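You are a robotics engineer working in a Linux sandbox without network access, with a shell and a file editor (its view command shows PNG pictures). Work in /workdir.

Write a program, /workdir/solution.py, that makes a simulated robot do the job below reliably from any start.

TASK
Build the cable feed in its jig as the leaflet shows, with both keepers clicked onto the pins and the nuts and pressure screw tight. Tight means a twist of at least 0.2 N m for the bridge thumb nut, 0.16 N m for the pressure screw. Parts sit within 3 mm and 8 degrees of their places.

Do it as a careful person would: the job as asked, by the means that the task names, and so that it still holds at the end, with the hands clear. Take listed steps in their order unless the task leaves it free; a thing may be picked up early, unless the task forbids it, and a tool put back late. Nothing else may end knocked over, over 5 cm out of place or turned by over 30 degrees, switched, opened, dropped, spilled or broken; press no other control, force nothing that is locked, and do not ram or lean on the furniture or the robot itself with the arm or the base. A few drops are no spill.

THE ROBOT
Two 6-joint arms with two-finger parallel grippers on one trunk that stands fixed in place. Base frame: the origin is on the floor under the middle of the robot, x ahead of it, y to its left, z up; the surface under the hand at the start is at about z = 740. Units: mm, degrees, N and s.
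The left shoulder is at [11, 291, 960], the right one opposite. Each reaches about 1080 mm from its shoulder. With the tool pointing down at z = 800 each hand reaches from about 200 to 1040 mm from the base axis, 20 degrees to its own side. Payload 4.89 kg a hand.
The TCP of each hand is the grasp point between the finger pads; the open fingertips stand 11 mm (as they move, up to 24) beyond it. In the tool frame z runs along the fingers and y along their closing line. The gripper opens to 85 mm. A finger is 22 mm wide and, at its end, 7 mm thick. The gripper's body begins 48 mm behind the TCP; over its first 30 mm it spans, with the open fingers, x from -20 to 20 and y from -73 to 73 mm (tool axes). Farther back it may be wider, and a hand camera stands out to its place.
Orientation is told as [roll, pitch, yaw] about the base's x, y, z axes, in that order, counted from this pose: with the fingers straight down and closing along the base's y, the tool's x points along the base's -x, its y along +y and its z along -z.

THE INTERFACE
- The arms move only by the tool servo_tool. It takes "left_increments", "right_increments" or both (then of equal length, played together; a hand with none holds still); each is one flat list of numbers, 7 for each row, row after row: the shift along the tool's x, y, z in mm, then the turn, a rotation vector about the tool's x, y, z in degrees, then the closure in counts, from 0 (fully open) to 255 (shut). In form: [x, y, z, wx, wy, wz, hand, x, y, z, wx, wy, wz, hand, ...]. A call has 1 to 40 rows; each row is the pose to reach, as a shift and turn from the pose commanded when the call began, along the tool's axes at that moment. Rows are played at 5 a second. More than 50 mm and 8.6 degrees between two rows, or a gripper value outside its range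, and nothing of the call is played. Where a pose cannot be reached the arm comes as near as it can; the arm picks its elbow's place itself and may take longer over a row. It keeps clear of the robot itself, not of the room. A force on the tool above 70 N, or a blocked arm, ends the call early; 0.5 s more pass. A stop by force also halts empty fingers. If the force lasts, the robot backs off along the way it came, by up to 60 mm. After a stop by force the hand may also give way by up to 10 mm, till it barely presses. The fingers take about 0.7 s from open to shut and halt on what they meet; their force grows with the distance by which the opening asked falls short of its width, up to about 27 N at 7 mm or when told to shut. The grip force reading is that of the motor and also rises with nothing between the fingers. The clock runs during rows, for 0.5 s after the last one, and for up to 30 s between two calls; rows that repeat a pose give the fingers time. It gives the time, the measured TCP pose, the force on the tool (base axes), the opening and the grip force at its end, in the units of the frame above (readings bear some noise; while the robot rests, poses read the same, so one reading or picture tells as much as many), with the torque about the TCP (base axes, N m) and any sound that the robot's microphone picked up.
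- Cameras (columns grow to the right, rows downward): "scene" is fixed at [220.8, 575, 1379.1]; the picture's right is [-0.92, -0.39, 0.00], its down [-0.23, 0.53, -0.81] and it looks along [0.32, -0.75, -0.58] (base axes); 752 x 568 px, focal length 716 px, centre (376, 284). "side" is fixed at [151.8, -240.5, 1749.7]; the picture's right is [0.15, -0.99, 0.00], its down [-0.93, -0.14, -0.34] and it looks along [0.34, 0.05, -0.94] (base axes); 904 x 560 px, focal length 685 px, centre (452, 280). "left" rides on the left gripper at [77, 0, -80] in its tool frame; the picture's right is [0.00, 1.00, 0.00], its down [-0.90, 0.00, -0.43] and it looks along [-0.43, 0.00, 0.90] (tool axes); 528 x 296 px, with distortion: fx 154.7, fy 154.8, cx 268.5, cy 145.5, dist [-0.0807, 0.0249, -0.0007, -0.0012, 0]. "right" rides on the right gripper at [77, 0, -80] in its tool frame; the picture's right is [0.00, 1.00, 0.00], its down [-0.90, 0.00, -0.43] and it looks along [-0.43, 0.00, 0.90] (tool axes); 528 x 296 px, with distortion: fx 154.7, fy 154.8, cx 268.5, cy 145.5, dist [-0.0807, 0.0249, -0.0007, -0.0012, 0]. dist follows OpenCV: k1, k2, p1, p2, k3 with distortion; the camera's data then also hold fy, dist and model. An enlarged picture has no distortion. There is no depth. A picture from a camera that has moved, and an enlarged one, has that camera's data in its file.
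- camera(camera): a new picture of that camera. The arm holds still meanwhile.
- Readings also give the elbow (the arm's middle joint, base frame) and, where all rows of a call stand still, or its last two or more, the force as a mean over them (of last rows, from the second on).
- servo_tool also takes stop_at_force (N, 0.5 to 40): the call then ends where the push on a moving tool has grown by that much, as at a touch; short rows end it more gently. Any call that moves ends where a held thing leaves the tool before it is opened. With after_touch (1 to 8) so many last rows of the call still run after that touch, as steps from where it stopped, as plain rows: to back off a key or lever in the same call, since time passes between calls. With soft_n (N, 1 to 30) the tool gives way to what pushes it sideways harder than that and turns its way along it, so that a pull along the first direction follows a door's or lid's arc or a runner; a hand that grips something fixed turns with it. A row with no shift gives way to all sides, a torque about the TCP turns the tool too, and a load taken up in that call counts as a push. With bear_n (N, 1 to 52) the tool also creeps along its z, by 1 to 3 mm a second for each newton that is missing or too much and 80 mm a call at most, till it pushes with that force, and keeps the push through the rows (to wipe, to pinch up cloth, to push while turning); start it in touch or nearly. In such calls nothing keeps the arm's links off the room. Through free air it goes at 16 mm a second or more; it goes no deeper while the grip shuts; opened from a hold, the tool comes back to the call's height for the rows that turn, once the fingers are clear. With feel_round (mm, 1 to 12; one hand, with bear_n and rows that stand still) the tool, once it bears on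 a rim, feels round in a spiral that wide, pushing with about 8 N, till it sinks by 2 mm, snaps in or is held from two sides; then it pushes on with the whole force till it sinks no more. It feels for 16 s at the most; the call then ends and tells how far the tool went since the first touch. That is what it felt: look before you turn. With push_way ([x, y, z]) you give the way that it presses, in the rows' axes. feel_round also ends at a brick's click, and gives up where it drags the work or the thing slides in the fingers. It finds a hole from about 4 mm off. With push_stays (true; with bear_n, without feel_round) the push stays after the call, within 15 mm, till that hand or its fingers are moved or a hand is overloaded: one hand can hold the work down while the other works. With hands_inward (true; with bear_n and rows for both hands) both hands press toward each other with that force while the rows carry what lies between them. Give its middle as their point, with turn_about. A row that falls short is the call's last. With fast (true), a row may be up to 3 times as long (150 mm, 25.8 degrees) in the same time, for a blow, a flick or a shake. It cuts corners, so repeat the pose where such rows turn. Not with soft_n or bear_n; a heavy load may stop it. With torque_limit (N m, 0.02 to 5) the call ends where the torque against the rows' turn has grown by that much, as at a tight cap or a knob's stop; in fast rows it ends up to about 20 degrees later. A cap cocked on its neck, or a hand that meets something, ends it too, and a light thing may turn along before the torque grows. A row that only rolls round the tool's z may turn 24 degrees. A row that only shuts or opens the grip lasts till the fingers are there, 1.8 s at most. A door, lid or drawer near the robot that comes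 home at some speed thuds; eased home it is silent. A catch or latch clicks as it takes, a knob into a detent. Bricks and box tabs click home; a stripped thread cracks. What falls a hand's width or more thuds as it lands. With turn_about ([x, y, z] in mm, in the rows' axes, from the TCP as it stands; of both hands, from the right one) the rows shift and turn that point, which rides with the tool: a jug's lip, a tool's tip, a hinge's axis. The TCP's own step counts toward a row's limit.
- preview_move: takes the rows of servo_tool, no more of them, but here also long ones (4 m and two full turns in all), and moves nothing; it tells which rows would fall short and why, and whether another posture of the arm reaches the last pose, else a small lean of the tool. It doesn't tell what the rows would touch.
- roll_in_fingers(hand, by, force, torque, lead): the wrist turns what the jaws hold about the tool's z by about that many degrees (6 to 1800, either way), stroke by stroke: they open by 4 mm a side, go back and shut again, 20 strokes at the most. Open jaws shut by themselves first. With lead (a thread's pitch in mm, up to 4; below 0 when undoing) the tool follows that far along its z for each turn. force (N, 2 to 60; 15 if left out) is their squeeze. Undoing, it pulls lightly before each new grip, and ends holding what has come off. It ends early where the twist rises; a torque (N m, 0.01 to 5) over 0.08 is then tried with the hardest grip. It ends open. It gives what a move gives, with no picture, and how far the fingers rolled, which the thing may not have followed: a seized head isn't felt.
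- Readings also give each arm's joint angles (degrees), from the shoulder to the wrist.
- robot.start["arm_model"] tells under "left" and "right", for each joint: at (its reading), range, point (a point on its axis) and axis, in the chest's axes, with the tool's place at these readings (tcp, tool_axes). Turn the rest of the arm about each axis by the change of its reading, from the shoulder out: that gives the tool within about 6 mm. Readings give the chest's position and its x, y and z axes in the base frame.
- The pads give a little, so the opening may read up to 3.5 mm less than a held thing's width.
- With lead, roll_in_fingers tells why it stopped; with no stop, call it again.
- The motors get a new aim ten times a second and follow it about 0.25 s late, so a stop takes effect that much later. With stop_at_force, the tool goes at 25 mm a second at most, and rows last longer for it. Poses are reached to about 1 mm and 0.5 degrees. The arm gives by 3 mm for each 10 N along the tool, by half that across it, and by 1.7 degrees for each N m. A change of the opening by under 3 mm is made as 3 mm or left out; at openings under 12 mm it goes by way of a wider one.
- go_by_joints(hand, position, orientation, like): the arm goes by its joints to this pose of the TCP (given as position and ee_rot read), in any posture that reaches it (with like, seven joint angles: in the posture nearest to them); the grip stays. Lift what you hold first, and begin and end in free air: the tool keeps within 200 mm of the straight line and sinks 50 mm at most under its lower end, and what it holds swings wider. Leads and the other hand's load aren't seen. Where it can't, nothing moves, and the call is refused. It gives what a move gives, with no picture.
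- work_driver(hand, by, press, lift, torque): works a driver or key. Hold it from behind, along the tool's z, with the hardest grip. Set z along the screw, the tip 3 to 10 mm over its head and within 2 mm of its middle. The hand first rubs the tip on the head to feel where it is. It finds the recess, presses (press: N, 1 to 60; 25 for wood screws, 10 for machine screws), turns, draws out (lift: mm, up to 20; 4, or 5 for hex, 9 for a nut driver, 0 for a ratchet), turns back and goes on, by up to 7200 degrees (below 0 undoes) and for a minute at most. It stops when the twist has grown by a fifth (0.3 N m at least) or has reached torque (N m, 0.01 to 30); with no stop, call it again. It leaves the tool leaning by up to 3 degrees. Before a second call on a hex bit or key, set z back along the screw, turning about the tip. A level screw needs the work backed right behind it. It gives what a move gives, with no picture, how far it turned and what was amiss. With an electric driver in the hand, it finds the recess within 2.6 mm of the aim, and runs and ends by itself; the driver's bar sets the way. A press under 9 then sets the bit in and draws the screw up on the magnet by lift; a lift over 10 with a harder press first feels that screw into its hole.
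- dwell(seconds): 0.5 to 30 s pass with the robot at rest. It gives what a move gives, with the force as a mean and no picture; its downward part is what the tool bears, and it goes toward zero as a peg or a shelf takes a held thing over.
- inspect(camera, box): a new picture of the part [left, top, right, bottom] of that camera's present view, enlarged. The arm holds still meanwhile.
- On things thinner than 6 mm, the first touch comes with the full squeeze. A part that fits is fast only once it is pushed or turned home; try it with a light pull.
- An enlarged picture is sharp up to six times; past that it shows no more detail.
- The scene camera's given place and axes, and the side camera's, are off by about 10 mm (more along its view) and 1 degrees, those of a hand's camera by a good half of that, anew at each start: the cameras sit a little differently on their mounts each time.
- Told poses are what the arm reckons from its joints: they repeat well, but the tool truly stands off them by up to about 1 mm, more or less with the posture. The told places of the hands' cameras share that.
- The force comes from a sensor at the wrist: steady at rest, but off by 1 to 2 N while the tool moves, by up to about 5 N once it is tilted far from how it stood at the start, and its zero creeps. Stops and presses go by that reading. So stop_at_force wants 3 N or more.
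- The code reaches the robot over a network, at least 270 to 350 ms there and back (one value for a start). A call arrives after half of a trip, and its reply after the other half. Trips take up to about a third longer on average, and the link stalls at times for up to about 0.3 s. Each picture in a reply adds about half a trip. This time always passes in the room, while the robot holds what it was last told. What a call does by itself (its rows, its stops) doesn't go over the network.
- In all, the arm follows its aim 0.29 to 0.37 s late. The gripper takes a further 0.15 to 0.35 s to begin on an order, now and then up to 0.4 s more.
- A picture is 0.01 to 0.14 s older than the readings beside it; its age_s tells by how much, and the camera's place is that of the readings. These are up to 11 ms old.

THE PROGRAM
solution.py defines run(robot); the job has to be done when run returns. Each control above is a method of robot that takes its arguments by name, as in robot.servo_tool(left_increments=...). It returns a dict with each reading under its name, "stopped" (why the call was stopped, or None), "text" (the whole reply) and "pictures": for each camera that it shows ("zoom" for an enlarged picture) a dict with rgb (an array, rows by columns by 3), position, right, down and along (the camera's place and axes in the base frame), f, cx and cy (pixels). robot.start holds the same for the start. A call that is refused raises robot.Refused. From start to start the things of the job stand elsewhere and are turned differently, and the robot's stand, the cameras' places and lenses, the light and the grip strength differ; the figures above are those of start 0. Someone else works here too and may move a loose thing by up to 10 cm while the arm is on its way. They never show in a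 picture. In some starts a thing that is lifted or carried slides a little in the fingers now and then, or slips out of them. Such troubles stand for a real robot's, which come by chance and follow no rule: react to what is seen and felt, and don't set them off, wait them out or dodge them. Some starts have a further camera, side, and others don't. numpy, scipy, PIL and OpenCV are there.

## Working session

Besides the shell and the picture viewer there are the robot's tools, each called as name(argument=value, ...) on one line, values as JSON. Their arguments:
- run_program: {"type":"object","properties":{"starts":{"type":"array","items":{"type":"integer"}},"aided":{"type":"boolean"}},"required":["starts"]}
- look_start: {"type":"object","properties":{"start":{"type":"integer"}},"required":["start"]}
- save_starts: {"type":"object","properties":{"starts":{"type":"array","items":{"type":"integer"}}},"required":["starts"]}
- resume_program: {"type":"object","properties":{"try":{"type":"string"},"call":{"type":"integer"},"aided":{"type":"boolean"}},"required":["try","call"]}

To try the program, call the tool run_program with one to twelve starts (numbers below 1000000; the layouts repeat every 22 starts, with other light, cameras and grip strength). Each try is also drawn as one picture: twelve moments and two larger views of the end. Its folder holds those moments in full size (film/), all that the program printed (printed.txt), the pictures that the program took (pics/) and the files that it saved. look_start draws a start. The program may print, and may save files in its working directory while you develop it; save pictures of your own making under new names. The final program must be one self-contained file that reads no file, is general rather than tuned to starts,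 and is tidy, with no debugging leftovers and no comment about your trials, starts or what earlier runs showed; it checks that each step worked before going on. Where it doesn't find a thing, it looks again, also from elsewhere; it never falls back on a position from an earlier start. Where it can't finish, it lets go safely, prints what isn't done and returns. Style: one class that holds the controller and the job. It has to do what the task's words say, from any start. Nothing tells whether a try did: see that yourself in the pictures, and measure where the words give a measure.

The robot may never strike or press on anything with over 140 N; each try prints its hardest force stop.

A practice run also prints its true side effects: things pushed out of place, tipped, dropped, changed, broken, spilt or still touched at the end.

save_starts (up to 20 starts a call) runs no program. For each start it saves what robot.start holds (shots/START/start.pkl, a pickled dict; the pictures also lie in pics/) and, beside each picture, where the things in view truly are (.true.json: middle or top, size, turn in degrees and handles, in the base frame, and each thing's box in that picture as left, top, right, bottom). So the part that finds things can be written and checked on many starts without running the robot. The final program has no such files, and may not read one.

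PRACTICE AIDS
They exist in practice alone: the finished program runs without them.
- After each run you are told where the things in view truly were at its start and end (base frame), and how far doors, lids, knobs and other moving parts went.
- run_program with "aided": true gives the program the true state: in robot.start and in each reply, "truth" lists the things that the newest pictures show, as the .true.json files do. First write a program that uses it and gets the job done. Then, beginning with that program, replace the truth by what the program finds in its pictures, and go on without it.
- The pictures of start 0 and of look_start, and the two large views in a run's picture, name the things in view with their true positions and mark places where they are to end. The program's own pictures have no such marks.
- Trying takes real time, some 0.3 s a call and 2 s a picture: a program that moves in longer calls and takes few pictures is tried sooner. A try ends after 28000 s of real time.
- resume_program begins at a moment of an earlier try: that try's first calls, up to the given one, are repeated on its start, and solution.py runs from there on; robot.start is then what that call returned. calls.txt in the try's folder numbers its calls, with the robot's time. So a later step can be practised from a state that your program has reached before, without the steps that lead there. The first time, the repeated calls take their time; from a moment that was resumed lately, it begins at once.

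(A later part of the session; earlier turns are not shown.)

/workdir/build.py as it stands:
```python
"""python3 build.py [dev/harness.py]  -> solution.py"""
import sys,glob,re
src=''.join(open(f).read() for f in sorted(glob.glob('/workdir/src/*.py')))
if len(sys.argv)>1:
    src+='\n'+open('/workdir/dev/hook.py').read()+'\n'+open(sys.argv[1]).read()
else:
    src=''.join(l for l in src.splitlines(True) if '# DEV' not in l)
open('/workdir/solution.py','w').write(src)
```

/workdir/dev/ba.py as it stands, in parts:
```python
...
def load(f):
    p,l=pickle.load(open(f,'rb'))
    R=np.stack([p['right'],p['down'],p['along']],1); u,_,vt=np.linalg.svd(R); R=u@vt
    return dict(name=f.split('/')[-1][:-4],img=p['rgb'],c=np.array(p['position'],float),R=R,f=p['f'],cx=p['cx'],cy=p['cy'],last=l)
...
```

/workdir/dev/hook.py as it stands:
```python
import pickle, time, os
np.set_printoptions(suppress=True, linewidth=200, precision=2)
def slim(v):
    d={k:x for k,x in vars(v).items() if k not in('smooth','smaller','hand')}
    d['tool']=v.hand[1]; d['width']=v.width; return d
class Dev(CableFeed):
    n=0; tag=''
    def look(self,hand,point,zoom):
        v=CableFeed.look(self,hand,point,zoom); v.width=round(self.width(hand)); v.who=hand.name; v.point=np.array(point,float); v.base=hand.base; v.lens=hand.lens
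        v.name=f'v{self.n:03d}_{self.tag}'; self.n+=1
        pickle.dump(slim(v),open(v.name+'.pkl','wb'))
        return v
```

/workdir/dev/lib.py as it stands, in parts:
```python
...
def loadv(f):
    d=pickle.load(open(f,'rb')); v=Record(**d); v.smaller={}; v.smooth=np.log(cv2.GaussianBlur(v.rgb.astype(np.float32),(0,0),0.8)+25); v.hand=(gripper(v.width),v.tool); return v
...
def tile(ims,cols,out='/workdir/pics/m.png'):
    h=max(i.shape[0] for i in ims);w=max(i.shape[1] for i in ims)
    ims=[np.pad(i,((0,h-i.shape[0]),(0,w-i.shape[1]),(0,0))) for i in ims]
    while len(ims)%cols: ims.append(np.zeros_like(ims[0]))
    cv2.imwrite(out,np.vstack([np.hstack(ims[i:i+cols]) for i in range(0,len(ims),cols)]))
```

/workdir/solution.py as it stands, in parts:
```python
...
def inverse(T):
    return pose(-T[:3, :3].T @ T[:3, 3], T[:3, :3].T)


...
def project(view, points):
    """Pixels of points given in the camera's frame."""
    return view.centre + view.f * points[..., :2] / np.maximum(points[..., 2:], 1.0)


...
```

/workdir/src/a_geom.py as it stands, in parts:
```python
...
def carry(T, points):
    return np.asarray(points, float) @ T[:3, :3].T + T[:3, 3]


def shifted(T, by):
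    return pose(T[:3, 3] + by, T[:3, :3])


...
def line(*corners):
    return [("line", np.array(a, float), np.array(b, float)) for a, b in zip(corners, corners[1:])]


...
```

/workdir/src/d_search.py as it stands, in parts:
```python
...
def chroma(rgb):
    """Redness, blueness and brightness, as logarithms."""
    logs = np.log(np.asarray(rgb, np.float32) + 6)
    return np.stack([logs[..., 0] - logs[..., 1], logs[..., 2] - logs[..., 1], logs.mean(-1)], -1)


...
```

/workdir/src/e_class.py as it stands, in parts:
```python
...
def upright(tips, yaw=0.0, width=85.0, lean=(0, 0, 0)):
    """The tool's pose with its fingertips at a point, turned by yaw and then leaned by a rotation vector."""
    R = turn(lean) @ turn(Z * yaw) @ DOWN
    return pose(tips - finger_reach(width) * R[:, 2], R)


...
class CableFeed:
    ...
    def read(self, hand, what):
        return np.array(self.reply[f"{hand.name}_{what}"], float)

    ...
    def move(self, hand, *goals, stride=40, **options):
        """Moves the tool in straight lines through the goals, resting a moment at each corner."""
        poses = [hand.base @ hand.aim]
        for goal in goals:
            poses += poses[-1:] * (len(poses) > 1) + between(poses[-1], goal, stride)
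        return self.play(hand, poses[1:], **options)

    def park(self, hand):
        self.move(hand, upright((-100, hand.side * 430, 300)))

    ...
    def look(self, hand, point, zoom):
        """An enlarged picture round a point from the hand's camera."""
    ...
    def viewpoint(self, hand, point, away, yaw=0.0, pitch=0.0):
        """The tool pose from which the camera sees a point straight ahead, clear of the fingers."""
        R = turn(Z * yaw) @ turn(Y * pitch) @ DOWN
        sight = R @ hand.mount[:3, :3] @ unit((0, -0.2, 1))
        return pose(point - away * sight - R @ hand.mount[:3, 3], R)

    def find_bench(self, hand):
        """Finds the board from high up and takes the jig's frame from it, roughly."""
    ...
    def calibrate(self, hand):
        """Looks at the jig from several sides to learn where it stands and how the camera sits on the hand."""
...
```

View /workdir/pics/m.png

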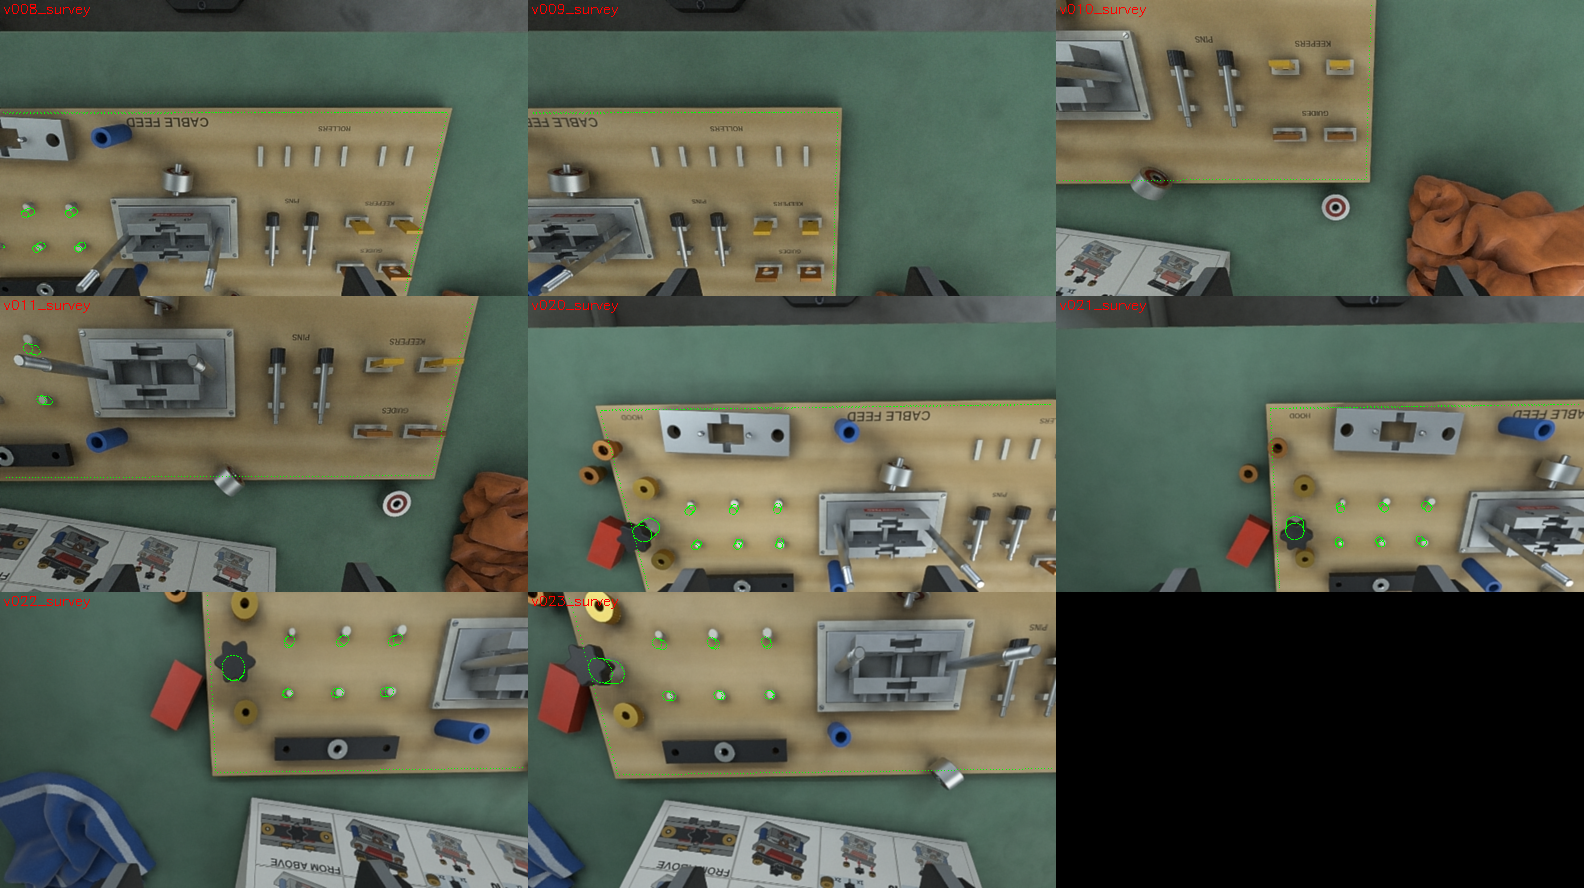

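```bash
cd /workdir && cat > dev/h_collect.py <<'E'
_print=print
def print(*a): _print(*a,file=open('log.txt','a'))
def run(robot):
    j=Dev(robot)
    truth=robot.start['truth']; pickle.dump(truth,open('truth.pkl','wb'))
    j.move(j.right,upright((450,-520,1060)))
    for h in j.hands:
        j.tag='bench'; j.find_bench(h)
        j.tag='cal'; j.calibrate(h)
        j.tag='survey'
        for x,y in((-100,90),(-100,290),(80,290),(80,90)):
            p=np.array([x,h.side*y,0.]); j.move(h,j.viewpoint(h,p,340,0,5)); j.look(h,p+(0,h.side*(20 if y<200 else -20),0),1.9)
        things=truth['things'] if isinstance(truth,dict) else truth
        seen=set()
        for k,t in enumerate(things):
            p=carry(h.base,t['centre'])
            if p[1]*h.side<0 or tuple(t['centre']) in seen: continue
            if t['name'] in seen and t['name'] in('axle pin','cable guide'): continue
            seen|={tuple(t['centre']),t['name']}
            j.tag=f'close{k}'
            for dx,dy in((0,-90),(-50,90)):
                j.move(h,shifted(j.viewpoint(h,p,270),(dx,dy,0))); j.look(h,p,2.7 if max(t['size'])>100 else 4.5)
        j.park(h)
E
python3 build.py dev/h_collect.py
```

```text
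(no output)
```

run_program(starts=[0,1,3,4,9,13,15,16,19,20], aided=true)

```text
start 0: the program ran to its end; ended at 173 s after 107 calls; force stops 0; side effects: none; picture: runs/011_start0/film.png
truly, at the start (base frame, mm): lower roller middle [658.0, 68.0, 775.0], turned 141.0 degrees; axle pin middle [574.0, 20.0, 770.0], turned -90.0 degrees; cable guide middle [620.0, 130.0, 774.0], turned -90.0 degrees; spring sleeve middle [649.0, -160.0, 784.0], turned 122.0 degrees; post bushing middle [573.0, -350.0, 769.0], turned -21.0 degrees; lower roller middle [379.0, 129.0, 758.0], turned 63.0 degrees; axle pin middle [574.0, 70.0, 770.0], turned -90.0 degrees; cable guide middle [620.0, 188.0, 774.0], turned -90.0 degrees; spring sleeve middle [566.0, -208.0, 784.0], turned 31.0 degrees; post bushing middle [733.0, -312.0, 752.0], turned 82.0 degrees; roller yoke middle [432.0, -225.0, 769.0], turned 117.0 degrees; top roller middle [661.0, -27.0, 775.0], turned -2.0 degrees; roller hood middle [458.0, -451.0, 762.0], turned -65.0 degrees; feed bridge middle [645.0, -290.0, 770.0], turned -90.0 degrees; pin keeper middle [550.0, 130.0, 776.0], turned -90.0 degrees; bridge thumb nut middle [609.0, -434.0, 765.0], turned -94.0 degrees
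truly, at the end (base frame, mm): lower roller middle [658.0, 68.0, 775.0], turned 141.0 degrees; axle pin middle [574.0, 20.0, 770.0], turned -90.0 degrees; cable guide middle [620.0, 130.0, 774.0], turned -90.0 degrees; spring sleeve middle [649.0, -160.0, 784.0], turned 122.0 degrees; post bushing middle [573.0, -350.0, 769.0], turned -21.0 degrees; lower roller middle [379.0, 129.0, 758.0], turned 63.0 degrees; axle pin middle [574.0, 70.0, 770.0], turned -90.0 degrees; cable guide middle [620.0, 188.0, 774.0], turned -90.0 degrees; spring sleeve middle [566.0, -208.0, 784.0], turned 31.0 degrees; post bushing middle [733.0, -312.0, 752.0], turned 82.0 degrees; roller yoke middle [432.0, -225.0, 769.0], turned 117.0 degrees; top roller middle [661.0, -27.0, 775.0], turned -2.0 degrees; roller hood middle [458.0, -451.0, 762.0], turned -65.0 degrees; feed bridge middle [645.0, -290.0, 770.0], turned -90.0 degrees; pin keeper middle [550.0, 130.0, 776.0], turned -90.0 degrees; bridge thumb nut middle [609.0, -434.0, 765.0], turned -94.0 degrees

start 1: the program ran to its end; ended at 181 s after 107 calls; force stops 0; side effects: none; picture: runs/011_start1/film.png
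truly, at the start (base frame, mm): lower roller middle [437.0, 343.0, 758.0], turned -65.0 degrees; axle pin middle [624.0, 220.0, 770.0], turned -90.0 degrees; cable guide middle [670.0, 330.0, 774.0], turned -90.0 degrees; spring sleeve middle [647.0, -102.0, 784.0], turned 44.0 degrees; post bushing middle [690.0, 9.0, 769.0], turned 136.0 degrees; lower roller middle [527.0, 115.0, 775.0], turned 12.0 degrees; axle pin middle [624.0, 270.0, 770.0], turned -90.0 degrees; cable guide middle [670.0, 388.0, 774.0], turned -90.0 degrees; spring sleeve middle [701.0, -204.0, 784.0], turned 170.0 degrees; post bushing middle [558.0, -256.0, 752.0], turned 136.0 degrees; roller yoke middle [517.0, -29.0, 769.0], turned -112.0 degrees; top roller middle [684.0, 114.0, 775.0], turned -152.0 degrees; roller hood middle [479.0, -252.0, 757.0], turned 178.0 degrees; feed bridge middle [695.0, -90.0, 770.0], turned -90.0 degrees; pin keeper middle [600.0, 330.0, 776.0], turned -90.0 degrees; bridge thumb nut middle [561.0, -155.0, 765.0], turned 163.0 degrees
truly, at the end (base frame, mm): lower roller middle [437.0, 343.0, 758.0], turned -65.0 degrees; axle pin middle [624.0, 220.0, 770.0], turned -90.0 degrees; cable guide middle [670.0, 330.0, 774.0], turned -90.0 degrees; spring sleeve middle [647.0, -102.0, 784.0], turned 44.0 degrees; post bushing middle [690.0, 9.0, 769.0], turned 136.0 degrees; lower roller middle [527.0, 115.0, 775.0], turned 12.0 degrees; axle pin middle [624.0, 270.0, 770.0], turned -90.0 degrees; cable guide middle [670.0, 388.0, 774.0], turned -90.0 degrees; spring sleeve middle [701.0, -204.0, 784.0], turned 170.0 degrees; post bushing middle [558.0, -256.0, 752.0], turned 136.0 degrees; roller yoke middle [517.0, -29.0, 769.0], turned -112.0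 degrees; top roller middle [684.0, 114.0, 775.0], turned -152.0 degrees; roller hood middle [479.0, -252.0, 757.0], turned 178.0 degrees; feed bridge middle [695.0, -90.0, 770.0], turned -90.0 degrees; pin keeper middle [600.0, 330.0, 776.0], turned -90.0 degrees; bridge thumb nut middle [561.0, -155.0, 765.0], turned 163.0 degrees

start 3: the program ran to its end; ended at 186 s after 107 calls; force stops 0; side effects: none; picture: runs/011_start3/film.png
truly, at the start (base frame, mm): lower roller middle [536.0, 282.0, 775.0], turned 155.0 degrees; axle pin middle [624.0, 170.0, 770.0], turned -90.0 degrees; cable guide middle [670.0, 280.0, 774.0], turned -90.0 degrees; spring sleeve middle [481.0, -205.0, 784.0], turned -150.0 degrees; post bushing middle [550.0, -135.0, 769.0], turned 28.0 degrees; lower roller middle [499.0, 119.0, 775.0], turned 118.0 degrees; axle pin middle [624.0, 220.0, 770.0], turned -90.0 degrees; cable guide middle [670.0, 338.0, 774.0], turned -90.0 degrees; spring sleeve middle [491.0, -101.0, 784.0], turned -92.0 degrees; post bushing middle [484.0, -158.0, 769.0], turned 120.0 degrees; roller yoke middle [487.0, -23.0, 769.0], turned 13.0 degrees; top roller middle [728.0, 247.0, 775.0], turned 11.0 degrees; roller hood middle [484.0, -315.0, 750.0], turned 22.0 degrees; feed bridge middle [695.0, -140.0, 770.0], turned -90.0 degrees; pin keeper middle [600.0, 280.0, 776.0], turned -90.0 degrees; bridge thumb nut middle [557.0, -232.0, 765.0], turned -62.0 degrees
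truly, at the end (base frame, mm): lower roller middle [536.0, 282.0, 775.0], turned 155.0 degrees; axle pin middle [624.0, 170.0, 770.0], turned -90.0 degrees; cable guide middle [670.0, 280.0, 774.0], turned -90.0 degrees; spring sleeve middle [481.0, -205.0, 784.0], turned -150.0 degrees; post bushing middle [550.0, -135.0, 769.0], turned 28.0 degrees; lower roller middle [499.0, 119.0, 775.0], turned 118.0 degrees; axle pin middle [624.0, 220.0, 770.0], turned -90.0 degrees; cable guide middle [670.0, 338.0, 774.0], turned -90.0 degrees; spring sleeve middle [491.0, -101.0, 784.0], turned -92.0 degrees; post bushing middle [484.0, -158.0, 769.0], turned 120.0 degrees; roller yoke middle [487.0, -23.0, 769.0], turned 13.0 degrees; top roller middle [728.0, 247.0, 775.0], turned 11.0 degrees; roller hood middle [484.0, -315.0, 750.0], turned 22.0 degrees; feed bridge middle [695.0, -140.0, 770.0], turned -90.0 degrees; pin keeper middle [600.0, 280.0, 776.0], turned -90.0 degrees; bridge thumb nut middle [557.0, -232.0, 765.0], turned -62.0 degrees

start 4: the program ran to its end; ended at 172 s after 107 calls; force stops 0; side effects: none; picture: runs/011_start4/film.png
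truly, at the start (base frame, mm): lower roller middle [421.0, 36.0, 775.0], turned -139.0 degrees; axle pin middle [524.0, 70.0, 770.0], turned -90.0 degrees; cable guide middle [570.0, 180.0, 774.0], turned -90.0 degrees; spring sleeve middle [613.0, -343.0, 784.0], turned -90.0 degrees; post bushing middle [681.0, -207.0, 752.0], turned -55.0 degrees; lower roller middle [376.0, 177.0, 775.0], turned 145.0 degrees; axle pin middle [524.0, 120.0, 770.0], turned -90.0 degrees; cable guide middle [570.0, 238.0, 774.0], turned -90.0 degrees; spring sleeve middle [568.0, -340.0, 784.0], turned -1.0 degrees; post bushing middle [591.0, -403.0, 752.0], turned -167.0 degrees; roller yoke middle [407.0, -215.0, 769.0], turned -90.0 degrees; top roller middle [322.0, 112.0, 758.0], turned 135.0 degrees; roller hood middle [423.0, -400.0, 762.0], turned -127.0 degrees; feed bridge middle [595.0, -240.0, 770.0], turned -90.0 degrees; pin keeper middle [500.0, 180.0, 776.0], turned -90.0 degrees; bridge thumb nut middle [463.0, -251.0, 765.0], turned -5.0 degrees
truly, at the end (base frame, mm): lower roller middle [421.0, 36.0, 775.0], turned -139.0 degrees; axle pin middle [524.0, 70.0, 770.0], turned -90.0 degrees; cable guide middle [570.0, 180.0, 774.0], turned -90.0 degrees; spring sleeve middle [613.0, -343.0, 784.0], turned -90.0 degrees; post bushing middle [681.0, -207.0, 752.0], turned -55.0 degrees; lower roller middle [376.0, 177.0, 775.0], turned 145.0 degrees; axle pin middle [524.0, 120.0, 770.0], turned -90.0 degrees; cable guide middle [570.0, 238.0, 774.0], turned -90.0 degrees; spring sleeve middle [568.0, -340.0, 784.0], turned -1.0 degrees; post bushing middle [591.0, -403.0, 752.0], turned -167.0 degrees; roller yoke middle [407.0, -215.0, 769.0], turned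 -90.0 degrees; top roller middle [322.0, 112.0, 758.0], turned 135.0 degrees; roller hood middle [423.0, -400.0, 762.0], turned -127.0 degrees; feed bridge middle [595.0, -240.0, 770.0], turned -90.0 degrees; pin keeper middle [500.0, 180.0, 776.0], turned -90.0 degrees; bridge thumb nut middle [463.0, -251.0, 765.0], turned -5.0 degrees

start 9: the program ran to its end; ended at 171 s after 107 calls; force stops 0; side effects: none; picture: runs/011_start9/film.png
truly, at the start (base frame, mm): lower roller middle [291.0, 42.0, 758.0], turned -31.0 degrees; axle pin middle [524.0, 70.0, 770.0], turned -90.0 degrees; cable guide middle [570.0, 180.0, 774.0], turned -90.0 degrees; spring sleeve middle [535.0, -413.0, 767.0], turned 35.0 degrees; post bushing middle [516.0, -243.0, 769.0], turned -124.0 degrees; lower roller middle [663.0, 91.0, 750.0], turned 97.0 degrees; axle pin middle [524.0, 120.0, 770.0], turned -90.0 degrees; cable guide middle [570.0, 238.0, 774.0], turned -90.0 degrees; spring sleeve middle [496.0, -284.0, 784.0], turned 177.0 degrees; post bushing middle [431.0, -419.0, 752.0], turned 130.0 degrees; roller yoke middle [391.0, -134.0, 769.0], turned -62.0 degrees; top roller middle [340.0, 138.0, 758.0], turned 31.0 degrees; roller hood middle [422.0, -323.0, 767.0], turned 100.0 degrees; feed bridge middle [595.0, -240.0, 770.0], turned -90.0 degrees; pin keeper middle [500.0, 180.0, 776.0], turned -90.0 degrees; bridge thumb nut middle [387.0, -237.0, 765.0], turned -127.0 degrees
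truly, at the end (base frame, mm): lower roller middle [291.0, 42.0, 758.0], turned -31.0 degrees; axle pin middle [524.0, 70.0, 770.0], turned -90.0 degrees; cable guide middle [570.0, 180.0, 774.0], turned -90.0 degrees; spring sleeve middle [535.0, -413.0, 767.0], turned 35.0 degrees; post bushing middle [516.0, -243.0, 769.0], turned -124.0 degrees; lower roller middle [663.0, 91.0, 750.0], turned 97.0 degrees; axle pin middle [524.0, 120.0, 770.0], turned -90.0 degrees; cable guide middle [570.0, 238.0, 774.0], turned -90.0 degrees; spring sleeve middle [496.0, -284.0, 784.0], turned 177.0 degrees; post bushing middle [431.0, -419.0, 752.0], turned 130.0 degrees; roller yoke middle [391.0, -134.0, 769.0], turned -62.0 degrees; top roller middle [340.0, 138.0, 758.0], turned 31.0 degrees; roller hood middle [422.0, -323.0, 767.0], turned 100.0 degrees; feed bridge middle [595.0, -240.0, 770.0], turned -90.0 degrees; pin keeper middle [500.0, 180.0, 776.0], turned -90.0 degrees; bridge thumb nut middle [387.0, -237.0, 765.0], turned -127.0 degrees

start 13: the program ran to its end; ended at 182 s after 107 calls; force stops 0; side effects: none; picture: runs/011_start13/film.png
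truly, at the start (base frame, mm): lower roller middle [626.0, 67.0, 775.0], turned -138.0 degrees; axle pin middle [574.0, 120.0, 770.0], turned -90.0 degrees; cable guide middle [620.0, 230.0, 774.0], turned -90.0 degrees; spring sleeve middle [550.0, -221.0, 784.0], turned 174.0 degrees; post bushing middle [479.0, -218.0, 769.0], turned 140.0 degrees; lower roller middle [420.0, 180.0, 775.0], turned -31.0 degrees; axle pin middle [574.0, 170.0, 770.0], turned -90.0 degrees; cable guide middle [620.0, 288.0, 774.0], turned -90.0 degrees; spring sleeve middle [478.0, -262.0, 784.0], turned 93.0 degrees; post bushing middle [731.0, -263.0, 752.0], turned -41.0 degrees; roller yoke middle [458.0, -93.0, 769.0], turned 91.0 degrees; top roller middle [373.0, 61.0, 758.0], turned -155.0 degrees; roller hood middle [491.0, -344.0, 764.0], turned -126.0 degrees; feed bridge middle [645.0, -190.0, 770.0], turned -90.0 degrees; pin keeper middle [550.0, 230.0, 776.0], turned -90.0 degrees; bridge thumb nut middle [431.0, -231.0, 765.0], turned -45.0 degrees
truly, at the end (base frame, mm): lower roller middle [626.0, 67.0, 775.0], turned -138.0 degrees; axle pin middle [574.0, 120.0, 770.0], turned -90.0 degrees; cable guide middle [620.0, 230.0, 774.0], turned -90.0 degrees; spring sleeve middle [550.0, -221.0, 784.0], turned 174.0 degrees; post bushing middle [479.0, -218.0, 769.0], turned 140.0 degrees; lower roller middle [420.0, 180.0, 775.0], turned -31.0 degrees; axle pin middle [574.0, 170.0, 770.0], turned -90.0 degrees; cable guide middle [620.0, 288.0, 774.0], turned -90.0 degrees; spring sleeve middle [478.0, -262.0, 784.0], turned 93.0 degrees; post bushing middle [731.0, -263.0, 752.0], turned -41.0 degrees; roller yoke middle [458.0, -93.0, 769.0], turned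 91.0 degrees; top roller middle [373.0, 61.0, 758.0], turned -155.0 degrees; roller hood middle [491.0, -344.0, 764.0], turned -126.0 degrees; feed bridge middle [645.0, -190.0, 770.0], turned -90.0 degrees; pin keeper middle [550.0, 230.0, 776.0], turned -90.0 degrees; bridge thumb nut middle [431.0, -231.0, 765.0], turned -45.0 degrees

start 15: the program ran to its end; ended at 178 s after 107 calls; force stops 0; side effects: none; picture: runs/011_start15/film.png
truly, at the start (base frame, mm): lower roller middle [287.0, -24.0, 758.0], turned -14.0 degrees; axle pin middle [474.0, 20.0, 770.0], turned -90.0 degrees; cable guide middle [520.0, 130.0, 774.0], turned -90.0 degrees; spring sleeve middle [608.0, -254.0, 750.0], turned 91.0 degrees; post bushing middle [547.0, -408.0, 769.0], turned -38.0 degrees; lower roller middle [339.0, 108.0, 775.0], turned -30.0 degrees; axle pin middle [474.0, 70.0, 770.0], turned -90.0 degrees; cable guide middle [520.0, 188.0, 774.0], turned -90.0 degrees; spring sleeve middle [558.0, -184.0, 784.0], turned 179.0 degrees; post bushing middle [503.0, -218.0, 769.0], turned 166.0 degrees; roller yoke middle [357.0, -265.0, 769.0], turned -90.0 degrees; top roller middle [314.0, 211.0, 775.0], turned -50.0 degrees; roller hood middle [385.0, -419.0, 767.0], turned 158.0 degrees; feed bridge middle [545.0, -290.0, 770.0], turned -90.0 degrees; pin keeper middle [450.0, 130.0, 776.0], turned -90.0 degrees; bridge thumb nut middle [427.0, -317.0, 765.0], turned 127.0 degrees
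truly, at the end (base frame, mm): lower roller middle [287.0, -24.0, 758.0], turned -14.0 degrees; axle pin middle [474.0, 20.0, 770.0], turned -90.0 degrees; cable guide middle [520.0, 130.0, 774.0], turned -90.0 degrees; spring sleeve middle [608.0, -254.0, 750.0], turned 91.0 degrees; post bushing middle [547.0, -408.0, 769.0], turned -38.0 degrees; lower roller middle [339.0, 108.0, 775.0], turned -30.0 degrees; axle pin middle [474.0, 70.0, 770.0], turned -90.0 degrees; cable guide middle [520.0, 188.0, 774.0], turned -90.0 degrees; spring sleeve middle [558.0, -184.0, 784.0], turned 179.0 degrees; post bushing middle [503.0, -218.0, 769.0], turned 166.0 degrees; roller yoke middle [357.0, -265.0, 769.0], turned -90.0 degrees; top roller middle [314.0, 211.0, 775.0], turned -50.0 degrees; roller hood middle [385.0, -419.0, 767.0], turned 158.0 degrees; feed bridge middle [545.0, -290.0, 770.0], turned -90.0 degrees; pin keeper middle [450.0, 130.0, 776.0], turned -90.0 degrees; bridge thumb nut middle [427.0, -317.0, 765.0], turned 127.0 degrees

start 16: the program ran to its end; ended at 193 s after 107 calls; force stops 0; side effects: none; picture: runs/011_start16/film.png
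truly, at the start (base frame, mm): lower roller middle [478.0, 116.0, 758.0], turned -64.0 degrees; axle pin middle [674.0, 170.0, 770.0], turned -90.0 degrees; cable guide middle [720.0, 280.0, 774.0], turned -90.0 degrees; spring sleeve middle [574.0, -203.0, 784.0], turned -46.0 degrees; post bushing middle [538.0, -333.0, 752.0], turned 48.0 degrees; lower roller middle [543.0, 349.0, 775.0], turned 163.0 degrees; axle pin middle [674.0, 220.0, 770.0], turned -90.0 degrees; cable guide middle [720.0, 338.0, 774.0], turned -90.0 degrees; spring sleeve middle [754.0, -20.0, 784.0], turned -146.0 degrees; post bushing middle [696.0, -180.0, 769.0], turned -104.0 degrees; roller yoke middle [532.0, -61.0, 769.0], turned 124.0 degrees; top roller middle [479.0, 291.0, 758.0], turned 57.0 degrees; roller hood middle [718.0, -318.0, 750.0], turned -92.0 degrees; feed bridge middle [745.0, -140.0, 770.0], turned -90.0 degrees; pin keeper middle [650.0, 280.0, 776.0], turned -90.0 degrees; bridge thumb nut middle [693.0, -123.0, 765.0], turned -102.0 degrees
truly, at the end (base frame, mm): lower roller middle [478.0, 116.0, 758.0], turned -64.0 degrees; axle pin middle [674.0, 170.0, 770.0], turned -90.0 degrees; cable guide middle [720.0, 280.0, 774.0], turned -90.0 degrees; spring sleeve middle [574.0, -203.0, 784.0], turned -46.0 degrees; post bushing middle [538.0, -333.0, 752.0], turned 48.0 degrees; lower roller middle [543.0, 349.0, 775.0], turned 163.0 degrees; axle pin middle [674.0, 220.0, 770.0], turned -90.0 degrees; cable guide middle [720.0, 338.0, 774.0], turned -90.0 degrees; spring sleeve middle [754.0, -20.0, 784.0], turned -146.0 degrees; post bushing middle [696.0, -180.0, 769.0], turned -104.0 degrees; roller yoke middle [532.0, -61.0, 769.0], turned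 124.0 degrees; top roller middle [479.0, 291.0, 758.0], turned 57.0 degrees; roller hood middle [718.0, -318.0, 750.0], turned -92.0 degrees; feed bridge middle [745.0, -140.0, 770.0], turned -90.0 degrees; pin keeper middle [650.0, 280.0, 776.0], turned -90.0 degrees; bridge thumb nut middle [693.0, -123.0, 765.0], turned -102.0 degrees

start 19: the program ran to its end; ended at 181 s after 107 calls; force stops 0; side effects: none; picture: runs/011_start19/film.png
truly, at the start (base frame, mm): lower roller middle [430.0, 108.0, 750.0], turned -119.0 degrees; axle pin middle [624.0, 170.0, 770.0], turned -90.0 degrees; cable guide middle [670.0, 280.0, 774.0], turned -90.0 degrees; spring sleeve middle [679.0, -242.0, 784.0], turned -45.0 degrees; post bushing middle [566.0, -117.0, 769.0], turned 30.0 degrees; lower roller middle [677.0, 119.0, 775.0], turned 60.0 degrees; axle pin middle [624.0, 220.0, 770.0], turned -90.0 degrees; cable guide middle [670.0, 338.0, 774.0], turned -90.0 degrees; spring sleeve middle [606.0, -51.0, 784.0], turned 149.0 degrees; post bushing middle [578.0, -298.0, 750.0], turned -6.0 degrees; roller yoke middle [507.0, -115.0, 769.0], turned -90.0 degrees; top roller middle [439.0, 320.0, 758.0], turned 45.0 degrees; roller hood middle [512.0, -230.0, 767.0], turned -179.0 degrees; feed bridge middle [695.0, -140.0, 770.0], turned -90.0 degrees; pin keeper middle [600.0, 280.0, 776.0], turned -90.0 degrees; bridge thumb nut middle [530.0, -16.0, 765.0], turned -65.0 degrees
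truly, at the end (base frame, mm): lower roller middle [430.0, 108.0, 750.0], turned -119.0 degrees; axle pin middle [624.0, 170.0, 770.0], turned -90.0 degrees; cable guide middle [670.0, 280.0, 774.0], turned -90.0 degrees; spring sleeve middle [679.0, -242.0, 784.0], turned -45.0 degrees; post bushing middle [566.0, -117.0, 769.0], turned 30.0 degrees; lower roller middle [677.0, 119.0, 775.0], turned 60.0 degrees; axle pin middle [624.0, 220.0, 770.0], turned -90.0 degrees; cable guide middle [670.0, 338.0, 774.0], turned -90.0 degrees; spring sleeve middle [606.0, -51.0, 784.0], turned 149.0 degrees; post bushing middle [578.0, -298.0, 750.0], turned -6.0 degrees; roller yoke middle [507.0, -115.0, 769.0], turned -90.0 degrees; top roller middle [439.0, 320.0, 758.0], turned 45.0 degrees; roller hood middle [512.0, -230.0, 767.0], turned -179.0 degrees; feed bridge middle [695.0, -140.0, 770.0], turned -90.0 degrees; pin keeper middle [600.0, 280.0, 776.0], turned -90.0 degrees; bridge thumb nut middle [530.0, -16.0, 765.0], turned -65.0 degrees

start 20: the program ran to its end; ended at 177 s after 107 calls; force stops 0; side effects: none; picture: runs/011_start20/film.png
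truly, at the start (base frame, mm): lower roller middle [373.0, 83.0, 758.0], turned 168.0 degrees; axle pin middle [574.0, 120.0, 770.0], turned -90.0 degrees; cable guide middle [620.0, 230.0, 774.0], turned -90.0 degrees; spring sleeve middle [624.0, -77.0, 784.0], turned -51.0 degrees; post bushing middle [544.0, -358.0, 752.0], turned -145.0 degrees; lower roller middle [490.0, 236.0, 775.0], turned 128.0 degrees; axle pin middle [574.0, 170.0, 770.0], turned -90.0 degrees; cable guide middle [620.0, 288.0, 774.0], turned -90.0 degrees; spring sleeve middle [491.0, -62.0, 784.0], turned -99.0 degrees; post bushing middle [540.0, -246.0, 769.0], turned 52.0 degrees; roller yoke middle [457.0, -165.0, 769.0], turned -90.0 degrees; top roller middle [411.0, 159.0, 775.0], turned 45.0 degrees; roller hood middle [489.0, -363.0, 759.0], turned 104.0 degrees; feed bridge middle [645.0, -190.0, 770.0], turned -90.0 degrees; pin keeper middle [550.0, 230.0, 776.0], turned -90.0 degrees; bridge thumb nut middle [612.0, -332.0, 765.0], turned 176.0 degrees
truly, at the end (base frame, mm): lower roller middle [373.0, 83.0, 758.0], turned 168.0 degrees; axle pin middle [574.0, 120.0, 770.0], turned -90.0 degrees; cable guide middle [620.0, 230.0, 774.0], turned -90.0 degrees; spring sleeve middle [624.0, -77.0, 784.0], turned -51.0 degrees; post bushing middle [544.0, -358.0, 752.0], turned -145.0 degrees; lower roller middle [490.0, 236.0, 775.0], turned 128.0 degrees; axle pin middle [574.0, 170.0, 770.0], turned -90.0 degrees; cable guide middle [620.0, 288.0, 774.0], turned -90.0 degrees; spring sleeve middle [491.0, -62.0, 784.0], turned -99.0 degrees; post bushing middle [540.0, -246.0, 769.0], turned 52.0 degrees; roller yoke middle [457.0, -165.0, 769.0], turned -90.0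 degrees; top roller middle [411.0, 159.0, 775.0], turned 45.0 degrees; roller hood middle [489.0, -363.0, 759.0], turned 104.0 degrees; feed bridge middle [645.0, -190.0, 770.0], turned -90.0 degrees; pin keeper middle [550.0, 230.0, 776.0], turned -90.0 degrees; bridge thumb nut middle [612.0, -332.0, 765.0], turned 176.0 degrees
```

```bash
cd /workdir
grep -h "jig at" runs/011_*/log.txt; grep -h "^calib \[" runs/011_*/log.txt | awk '{print $(NF-1),$NF}' | cut -c1-4,19-24 | tr '\n' ' '; cat > dev/t3.py <<'E'
from lib import *
# board size and colours
def tpose(t,base):
    return carry(base,t['centre'])
COL={}
for s in (0,1,3,4,9,13,15,16,19,20):
    T=pickle.load(open(f'runs/011_start{s}/truth.pkl','rb'))
    T=T['things'] if isinstance(T,dict) else T
    for f in sorted(glob.glob(f'runs/011_start{s}/v*_close*.pkl')):
        v=loadv(f); t=T[int(f.split('close')[1][:-4])]
        p=project(v,carry(inverse(v.eye),v.point)).astype(int)
        COL.setdefault(t['name'],[]).append(cv2.resize(np.pad(v.rgb,((150,150),(150,150),(0,0)))[p[1]+150-100:p[1]+150+100,p[0]+150-100:p[0]+150+100,::-1],(110,110),interpolation=cv2.INTER_AREA))
    print(s,v.wood,end=' ')
ims=[]
for k,c in COL.items():
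    c=c[::max(1,len(c)//14)][:14]; ims+=c+[np.zeros_like(c[0])]*(14-len(c))
tile(ims,14)
E
python3 dev/t3.py; python3 -c "
import pickle;print(pickle.load(open('runs/011_start0/truth.pkl','rb'))[:1])"
```

```text
jig at [ 560.32 -104.49  755.99] [0.04 0.01 0.12]
jig at [ 559.91 -104.93  756.64] [0.04 0.01 0.04]
jig at [609.63  95.38 757.03] [ 0.    0.05 -0.03]
jig at [609.81  94.56 757.43] [-0.03 -0.01 -0.08]
jig at [559.91  -4.01 756.9 ] [ 0.13 -0.07 -0.15]
jig at [561.07  -4.82 756.55] [ 0.12 -0.07  0.06]
jig at [ 459.89 -103.98  757.43] [ 0.01 -0.02  0.11]
jig at [ 460.11 -105.71  757.32] [-0.05  0.04 -0.05]
jig at [659.82  45.63 757.03] [ 0.11  0.   -0.24]
jig at [659.78  44.62 757.62] [ 0.07 -0.02 -0.21]
jig at [609.61  44.65 756.68] [ 0.06  0.03 -0.1 ]
jig at [609.58  46.26 757.74] [ 0.07 -0.14 -0.15]
jig at [559.32  -4.81 757.19] [ 0.05 -0.02 -0.11]
jig at [560.13  -4.37 758.07] [ 0.08 -0.06 -0.12]
jig at [609.42  44.77 756.96] [ 0.01 -0.    0.09]
jig at [610.27  45.2  757.68] [-0.03 -0.02  0.15]
jig at [510.72 -55.14 757.43] [ 0.14 -0.14 -0.12]
jig at [510.76 -54.56 757.14] [ 0.12 -0.13 -0.08]
jig at [511.46 -55.13 757.46] [-0.02 -0.07 -0.08]
jig at [509.76 -55.05 757.29] [ 0.03 -0.03 -0.07]
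0.830.4527 0.84 0.584 0.82 0.505 0.74 0.544 0.83 0.467 0.81 0.686 0.78 0.355 0.80 0.692 0.80 0.513 0.83 0.525 0.81 0.396 0.82 4.783 0.82 0.401 0.79 0.557 0.80 0.332 0.77 0.323 0.81 0.591 0.80 0.566 0.79 0.609 0.81 0.538 0 [ 0.14 -0.32  4.91] 1 [ 0.1  -0.29  5.04] 3 [ 0.13 -0.28  4.94] 4 [ 0.16 -0.31  4.88] 9 [ 0.11 -0.29  5.06] 13 [ 0.16 -0.34  4.79] 15 [ 0.16 -0.33  5.1 ] 16 [ 0.12 -0.31  4.89] 19 [ 0.14 -0.31  4.89] 20 [ 0.1  -0.29  4.89] [{'name': 'lower roller', 'centre': [658.0, 68.0, 775.0], 'size': [36.0, 20.0, 36.0], 'yaw': 141.0, 'tilt': 12, 'foot_top_z': [754.0, 796.0]}]
```

View /workdir/pics/m.png

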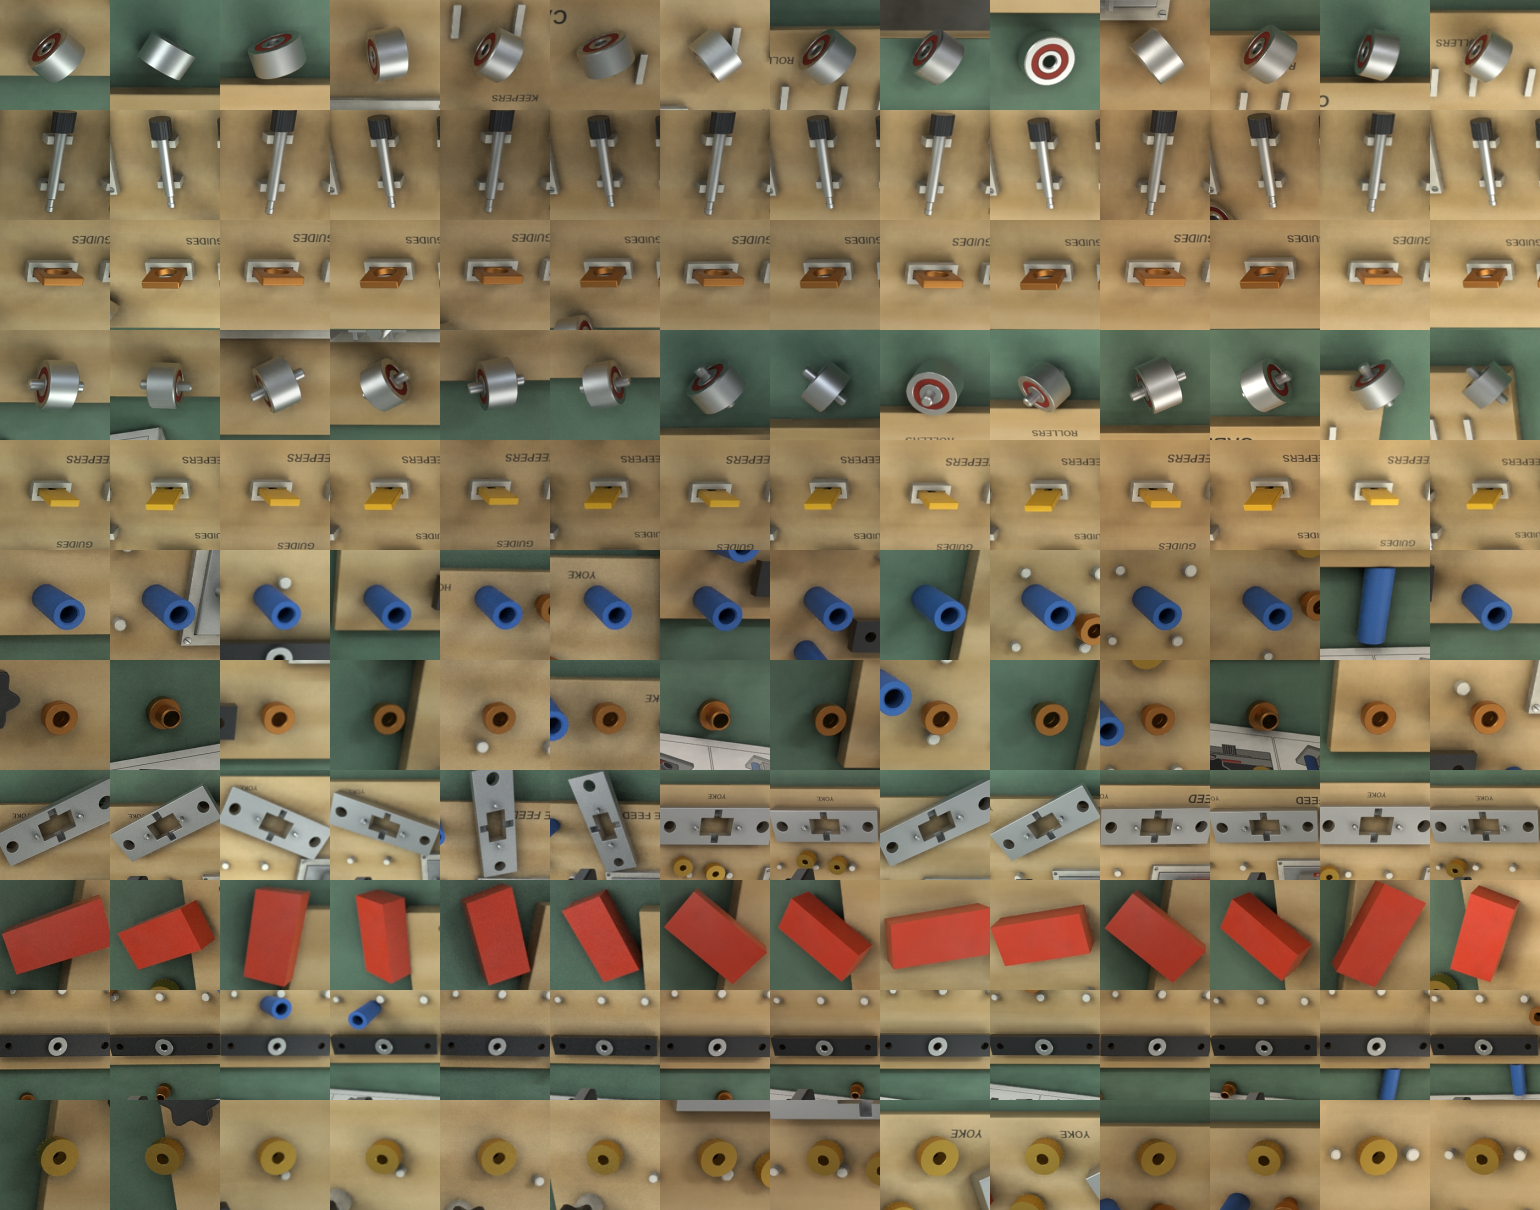

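```bash
cd /workdir && cat > dev/t3.py <<'E'
from lib import *
import matplotlib; matplotlib.use('Agg'); import matplotlib.pyplot as plt
rng=np.random.default_rng(0)
P={}
for s in (0,1,3,4,9,13,15,16,19,20):
    T=pickle.load(open(f'runs/011_start{s}/truth.pkl','rb'))
    for f in sorted(glob.glob(f'runs/011_start{s}/v*_close*.pkl')):
        v=loadv(f); t=T[int(f.split('close')[1][:-4])]
        p=project(v,carry(inverse(v.eye),v.point)).astype(int)
        c=cv2.GaussianBlur(v.rgb,(0,0),1)[max(p[1]-45,0):p[1]+45,p[0]-45:p[0]+45].reshape(-1,3); c=c[rng.integers(len(c),size=250)]
        P.setdefault(t['name'],[]).append(np.c_[chroma(c)-v.wood,c/255])
fig,ax=plt.subplots(3,4,figsize=(17,11))
for a,(k,c) in zip(ax.ravel(),P.items()):
    c=np.vstack(c); a.scatter(c[:,0],c[:,1],c=c[:,3:],s=3); a.set_title(k); a.grid()
c=np.vstack(P['feed bridge']); ax[2,3].scatter(c[:,1],c[:,2],c=c[:,3:],s=3); ax[2,3].grid()
plt.tight_layout(); plt.savefig('pics/m.png',dpi=90)
E
python3 dev/t3.py
```

```text
Traceback (most recent call last):
  File "/workdir/dev/t3.py", line 2, in <module>
    import matplotlib; matplotlib.use('Agg'); import matplotlib.pyplot as plt
    ^^^^^^^^^^^^^^^^^
ModuleNotFoundError: No module named 'matplotlib'
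```

View /workdir/pics/m.png

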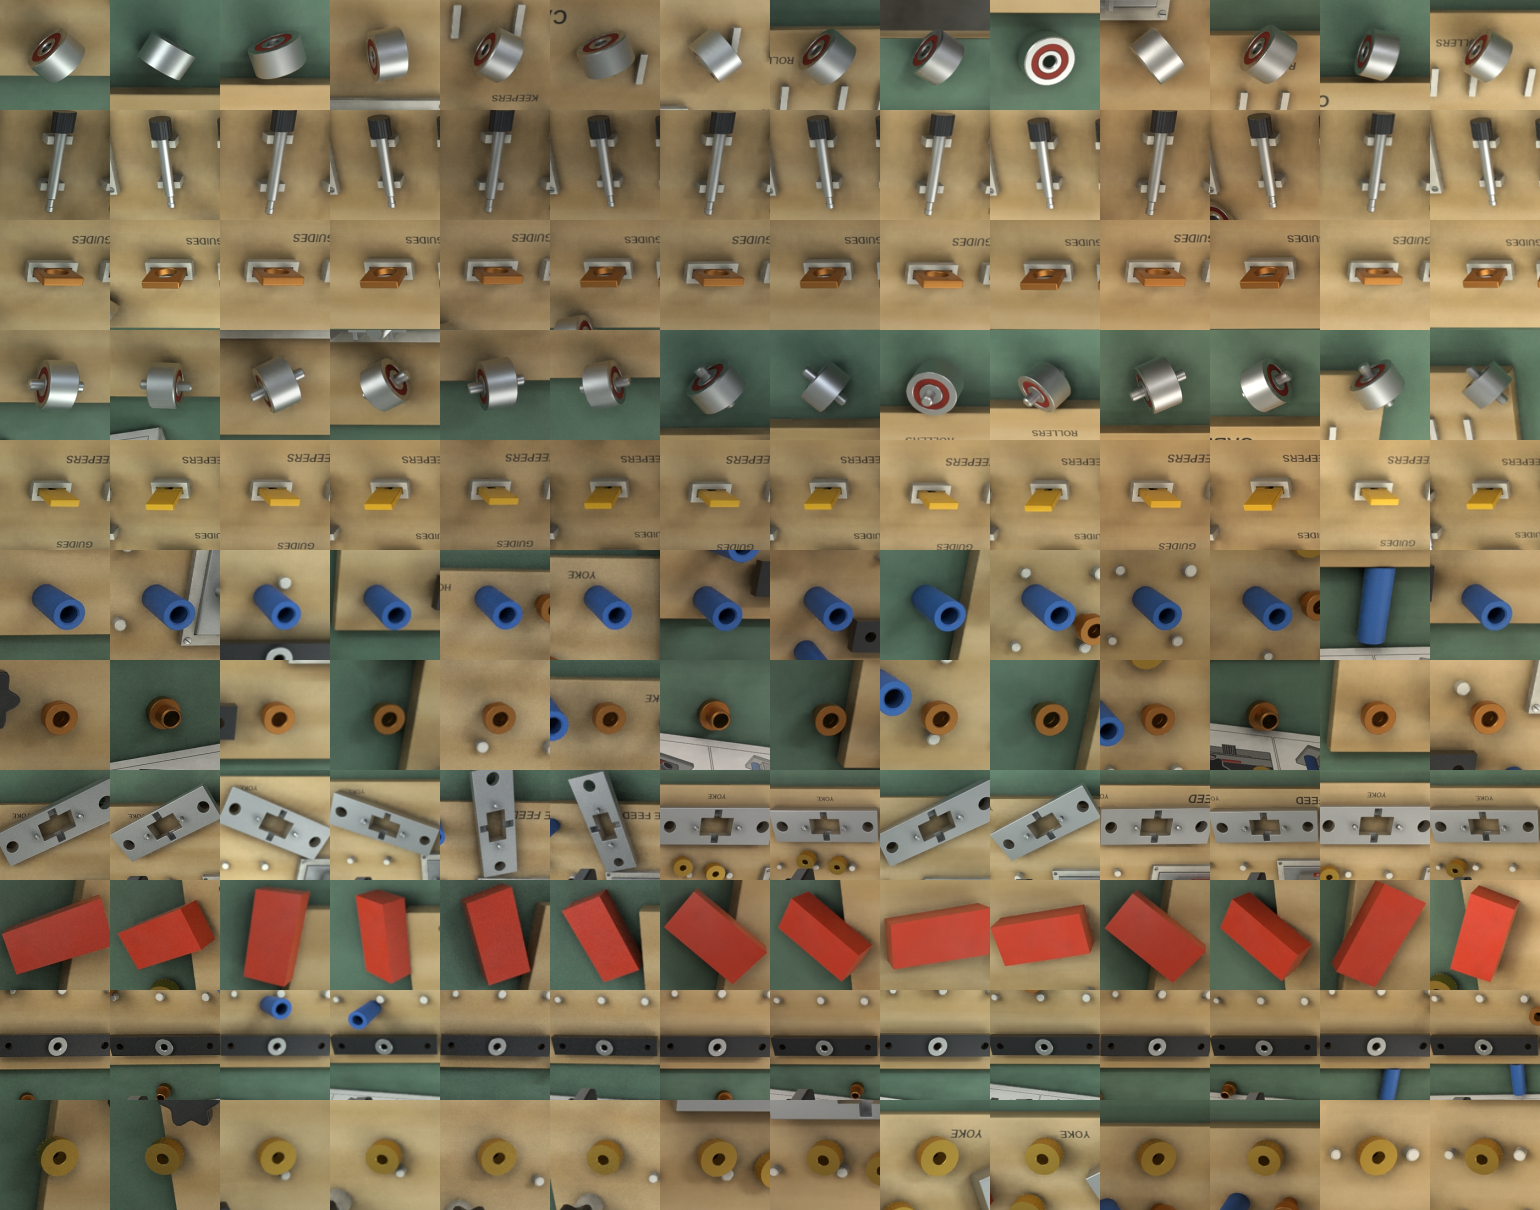

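```bash
cd /workdir && python3 - <<'E'
s=open('dev/t3.py').read()
s=s.replace("import matplotlib; matplotlib.use('Agg'); import matplotlib.pyplot as plt\n","")
s=s[:s.index('fig,ax')]+'''
def plot(k,c,i=0,j=1):
    im=np.full((400,400,3),255,np.uint8); S=140
    for g in np.arange(-1.5,1.6,.25):
        col=(0,0,0) if g==0 else (170,170,170) if g%.5==0 else (225,225,225)
        cv2.line(im,(int(200+g*S),0),(int(200+g*S),400),col); cv2.line(im,(0,int(200-g*S)),(400,int(200-g*S)),col)
    for r in c: cv2.circle(im,(int(200+r[i]*S),int(200-r[j]*S)),1,(r[5]*255,r[4]*255,r[3]*255),-1)
    cv2.putText(im,k,(3,13),0,.5,(0,0,255)); return im
tile([plot(k,np.vstack(c)) for k,c in P.items() if k not in('top roller','axle pin')]+[plot('b,l',np.vstack(P['feed bridge']),1,2)],5)
'''
open('dev/t3.py','w').write(s)
E
python3 dev/t3.py
```

```text
(no output)
```

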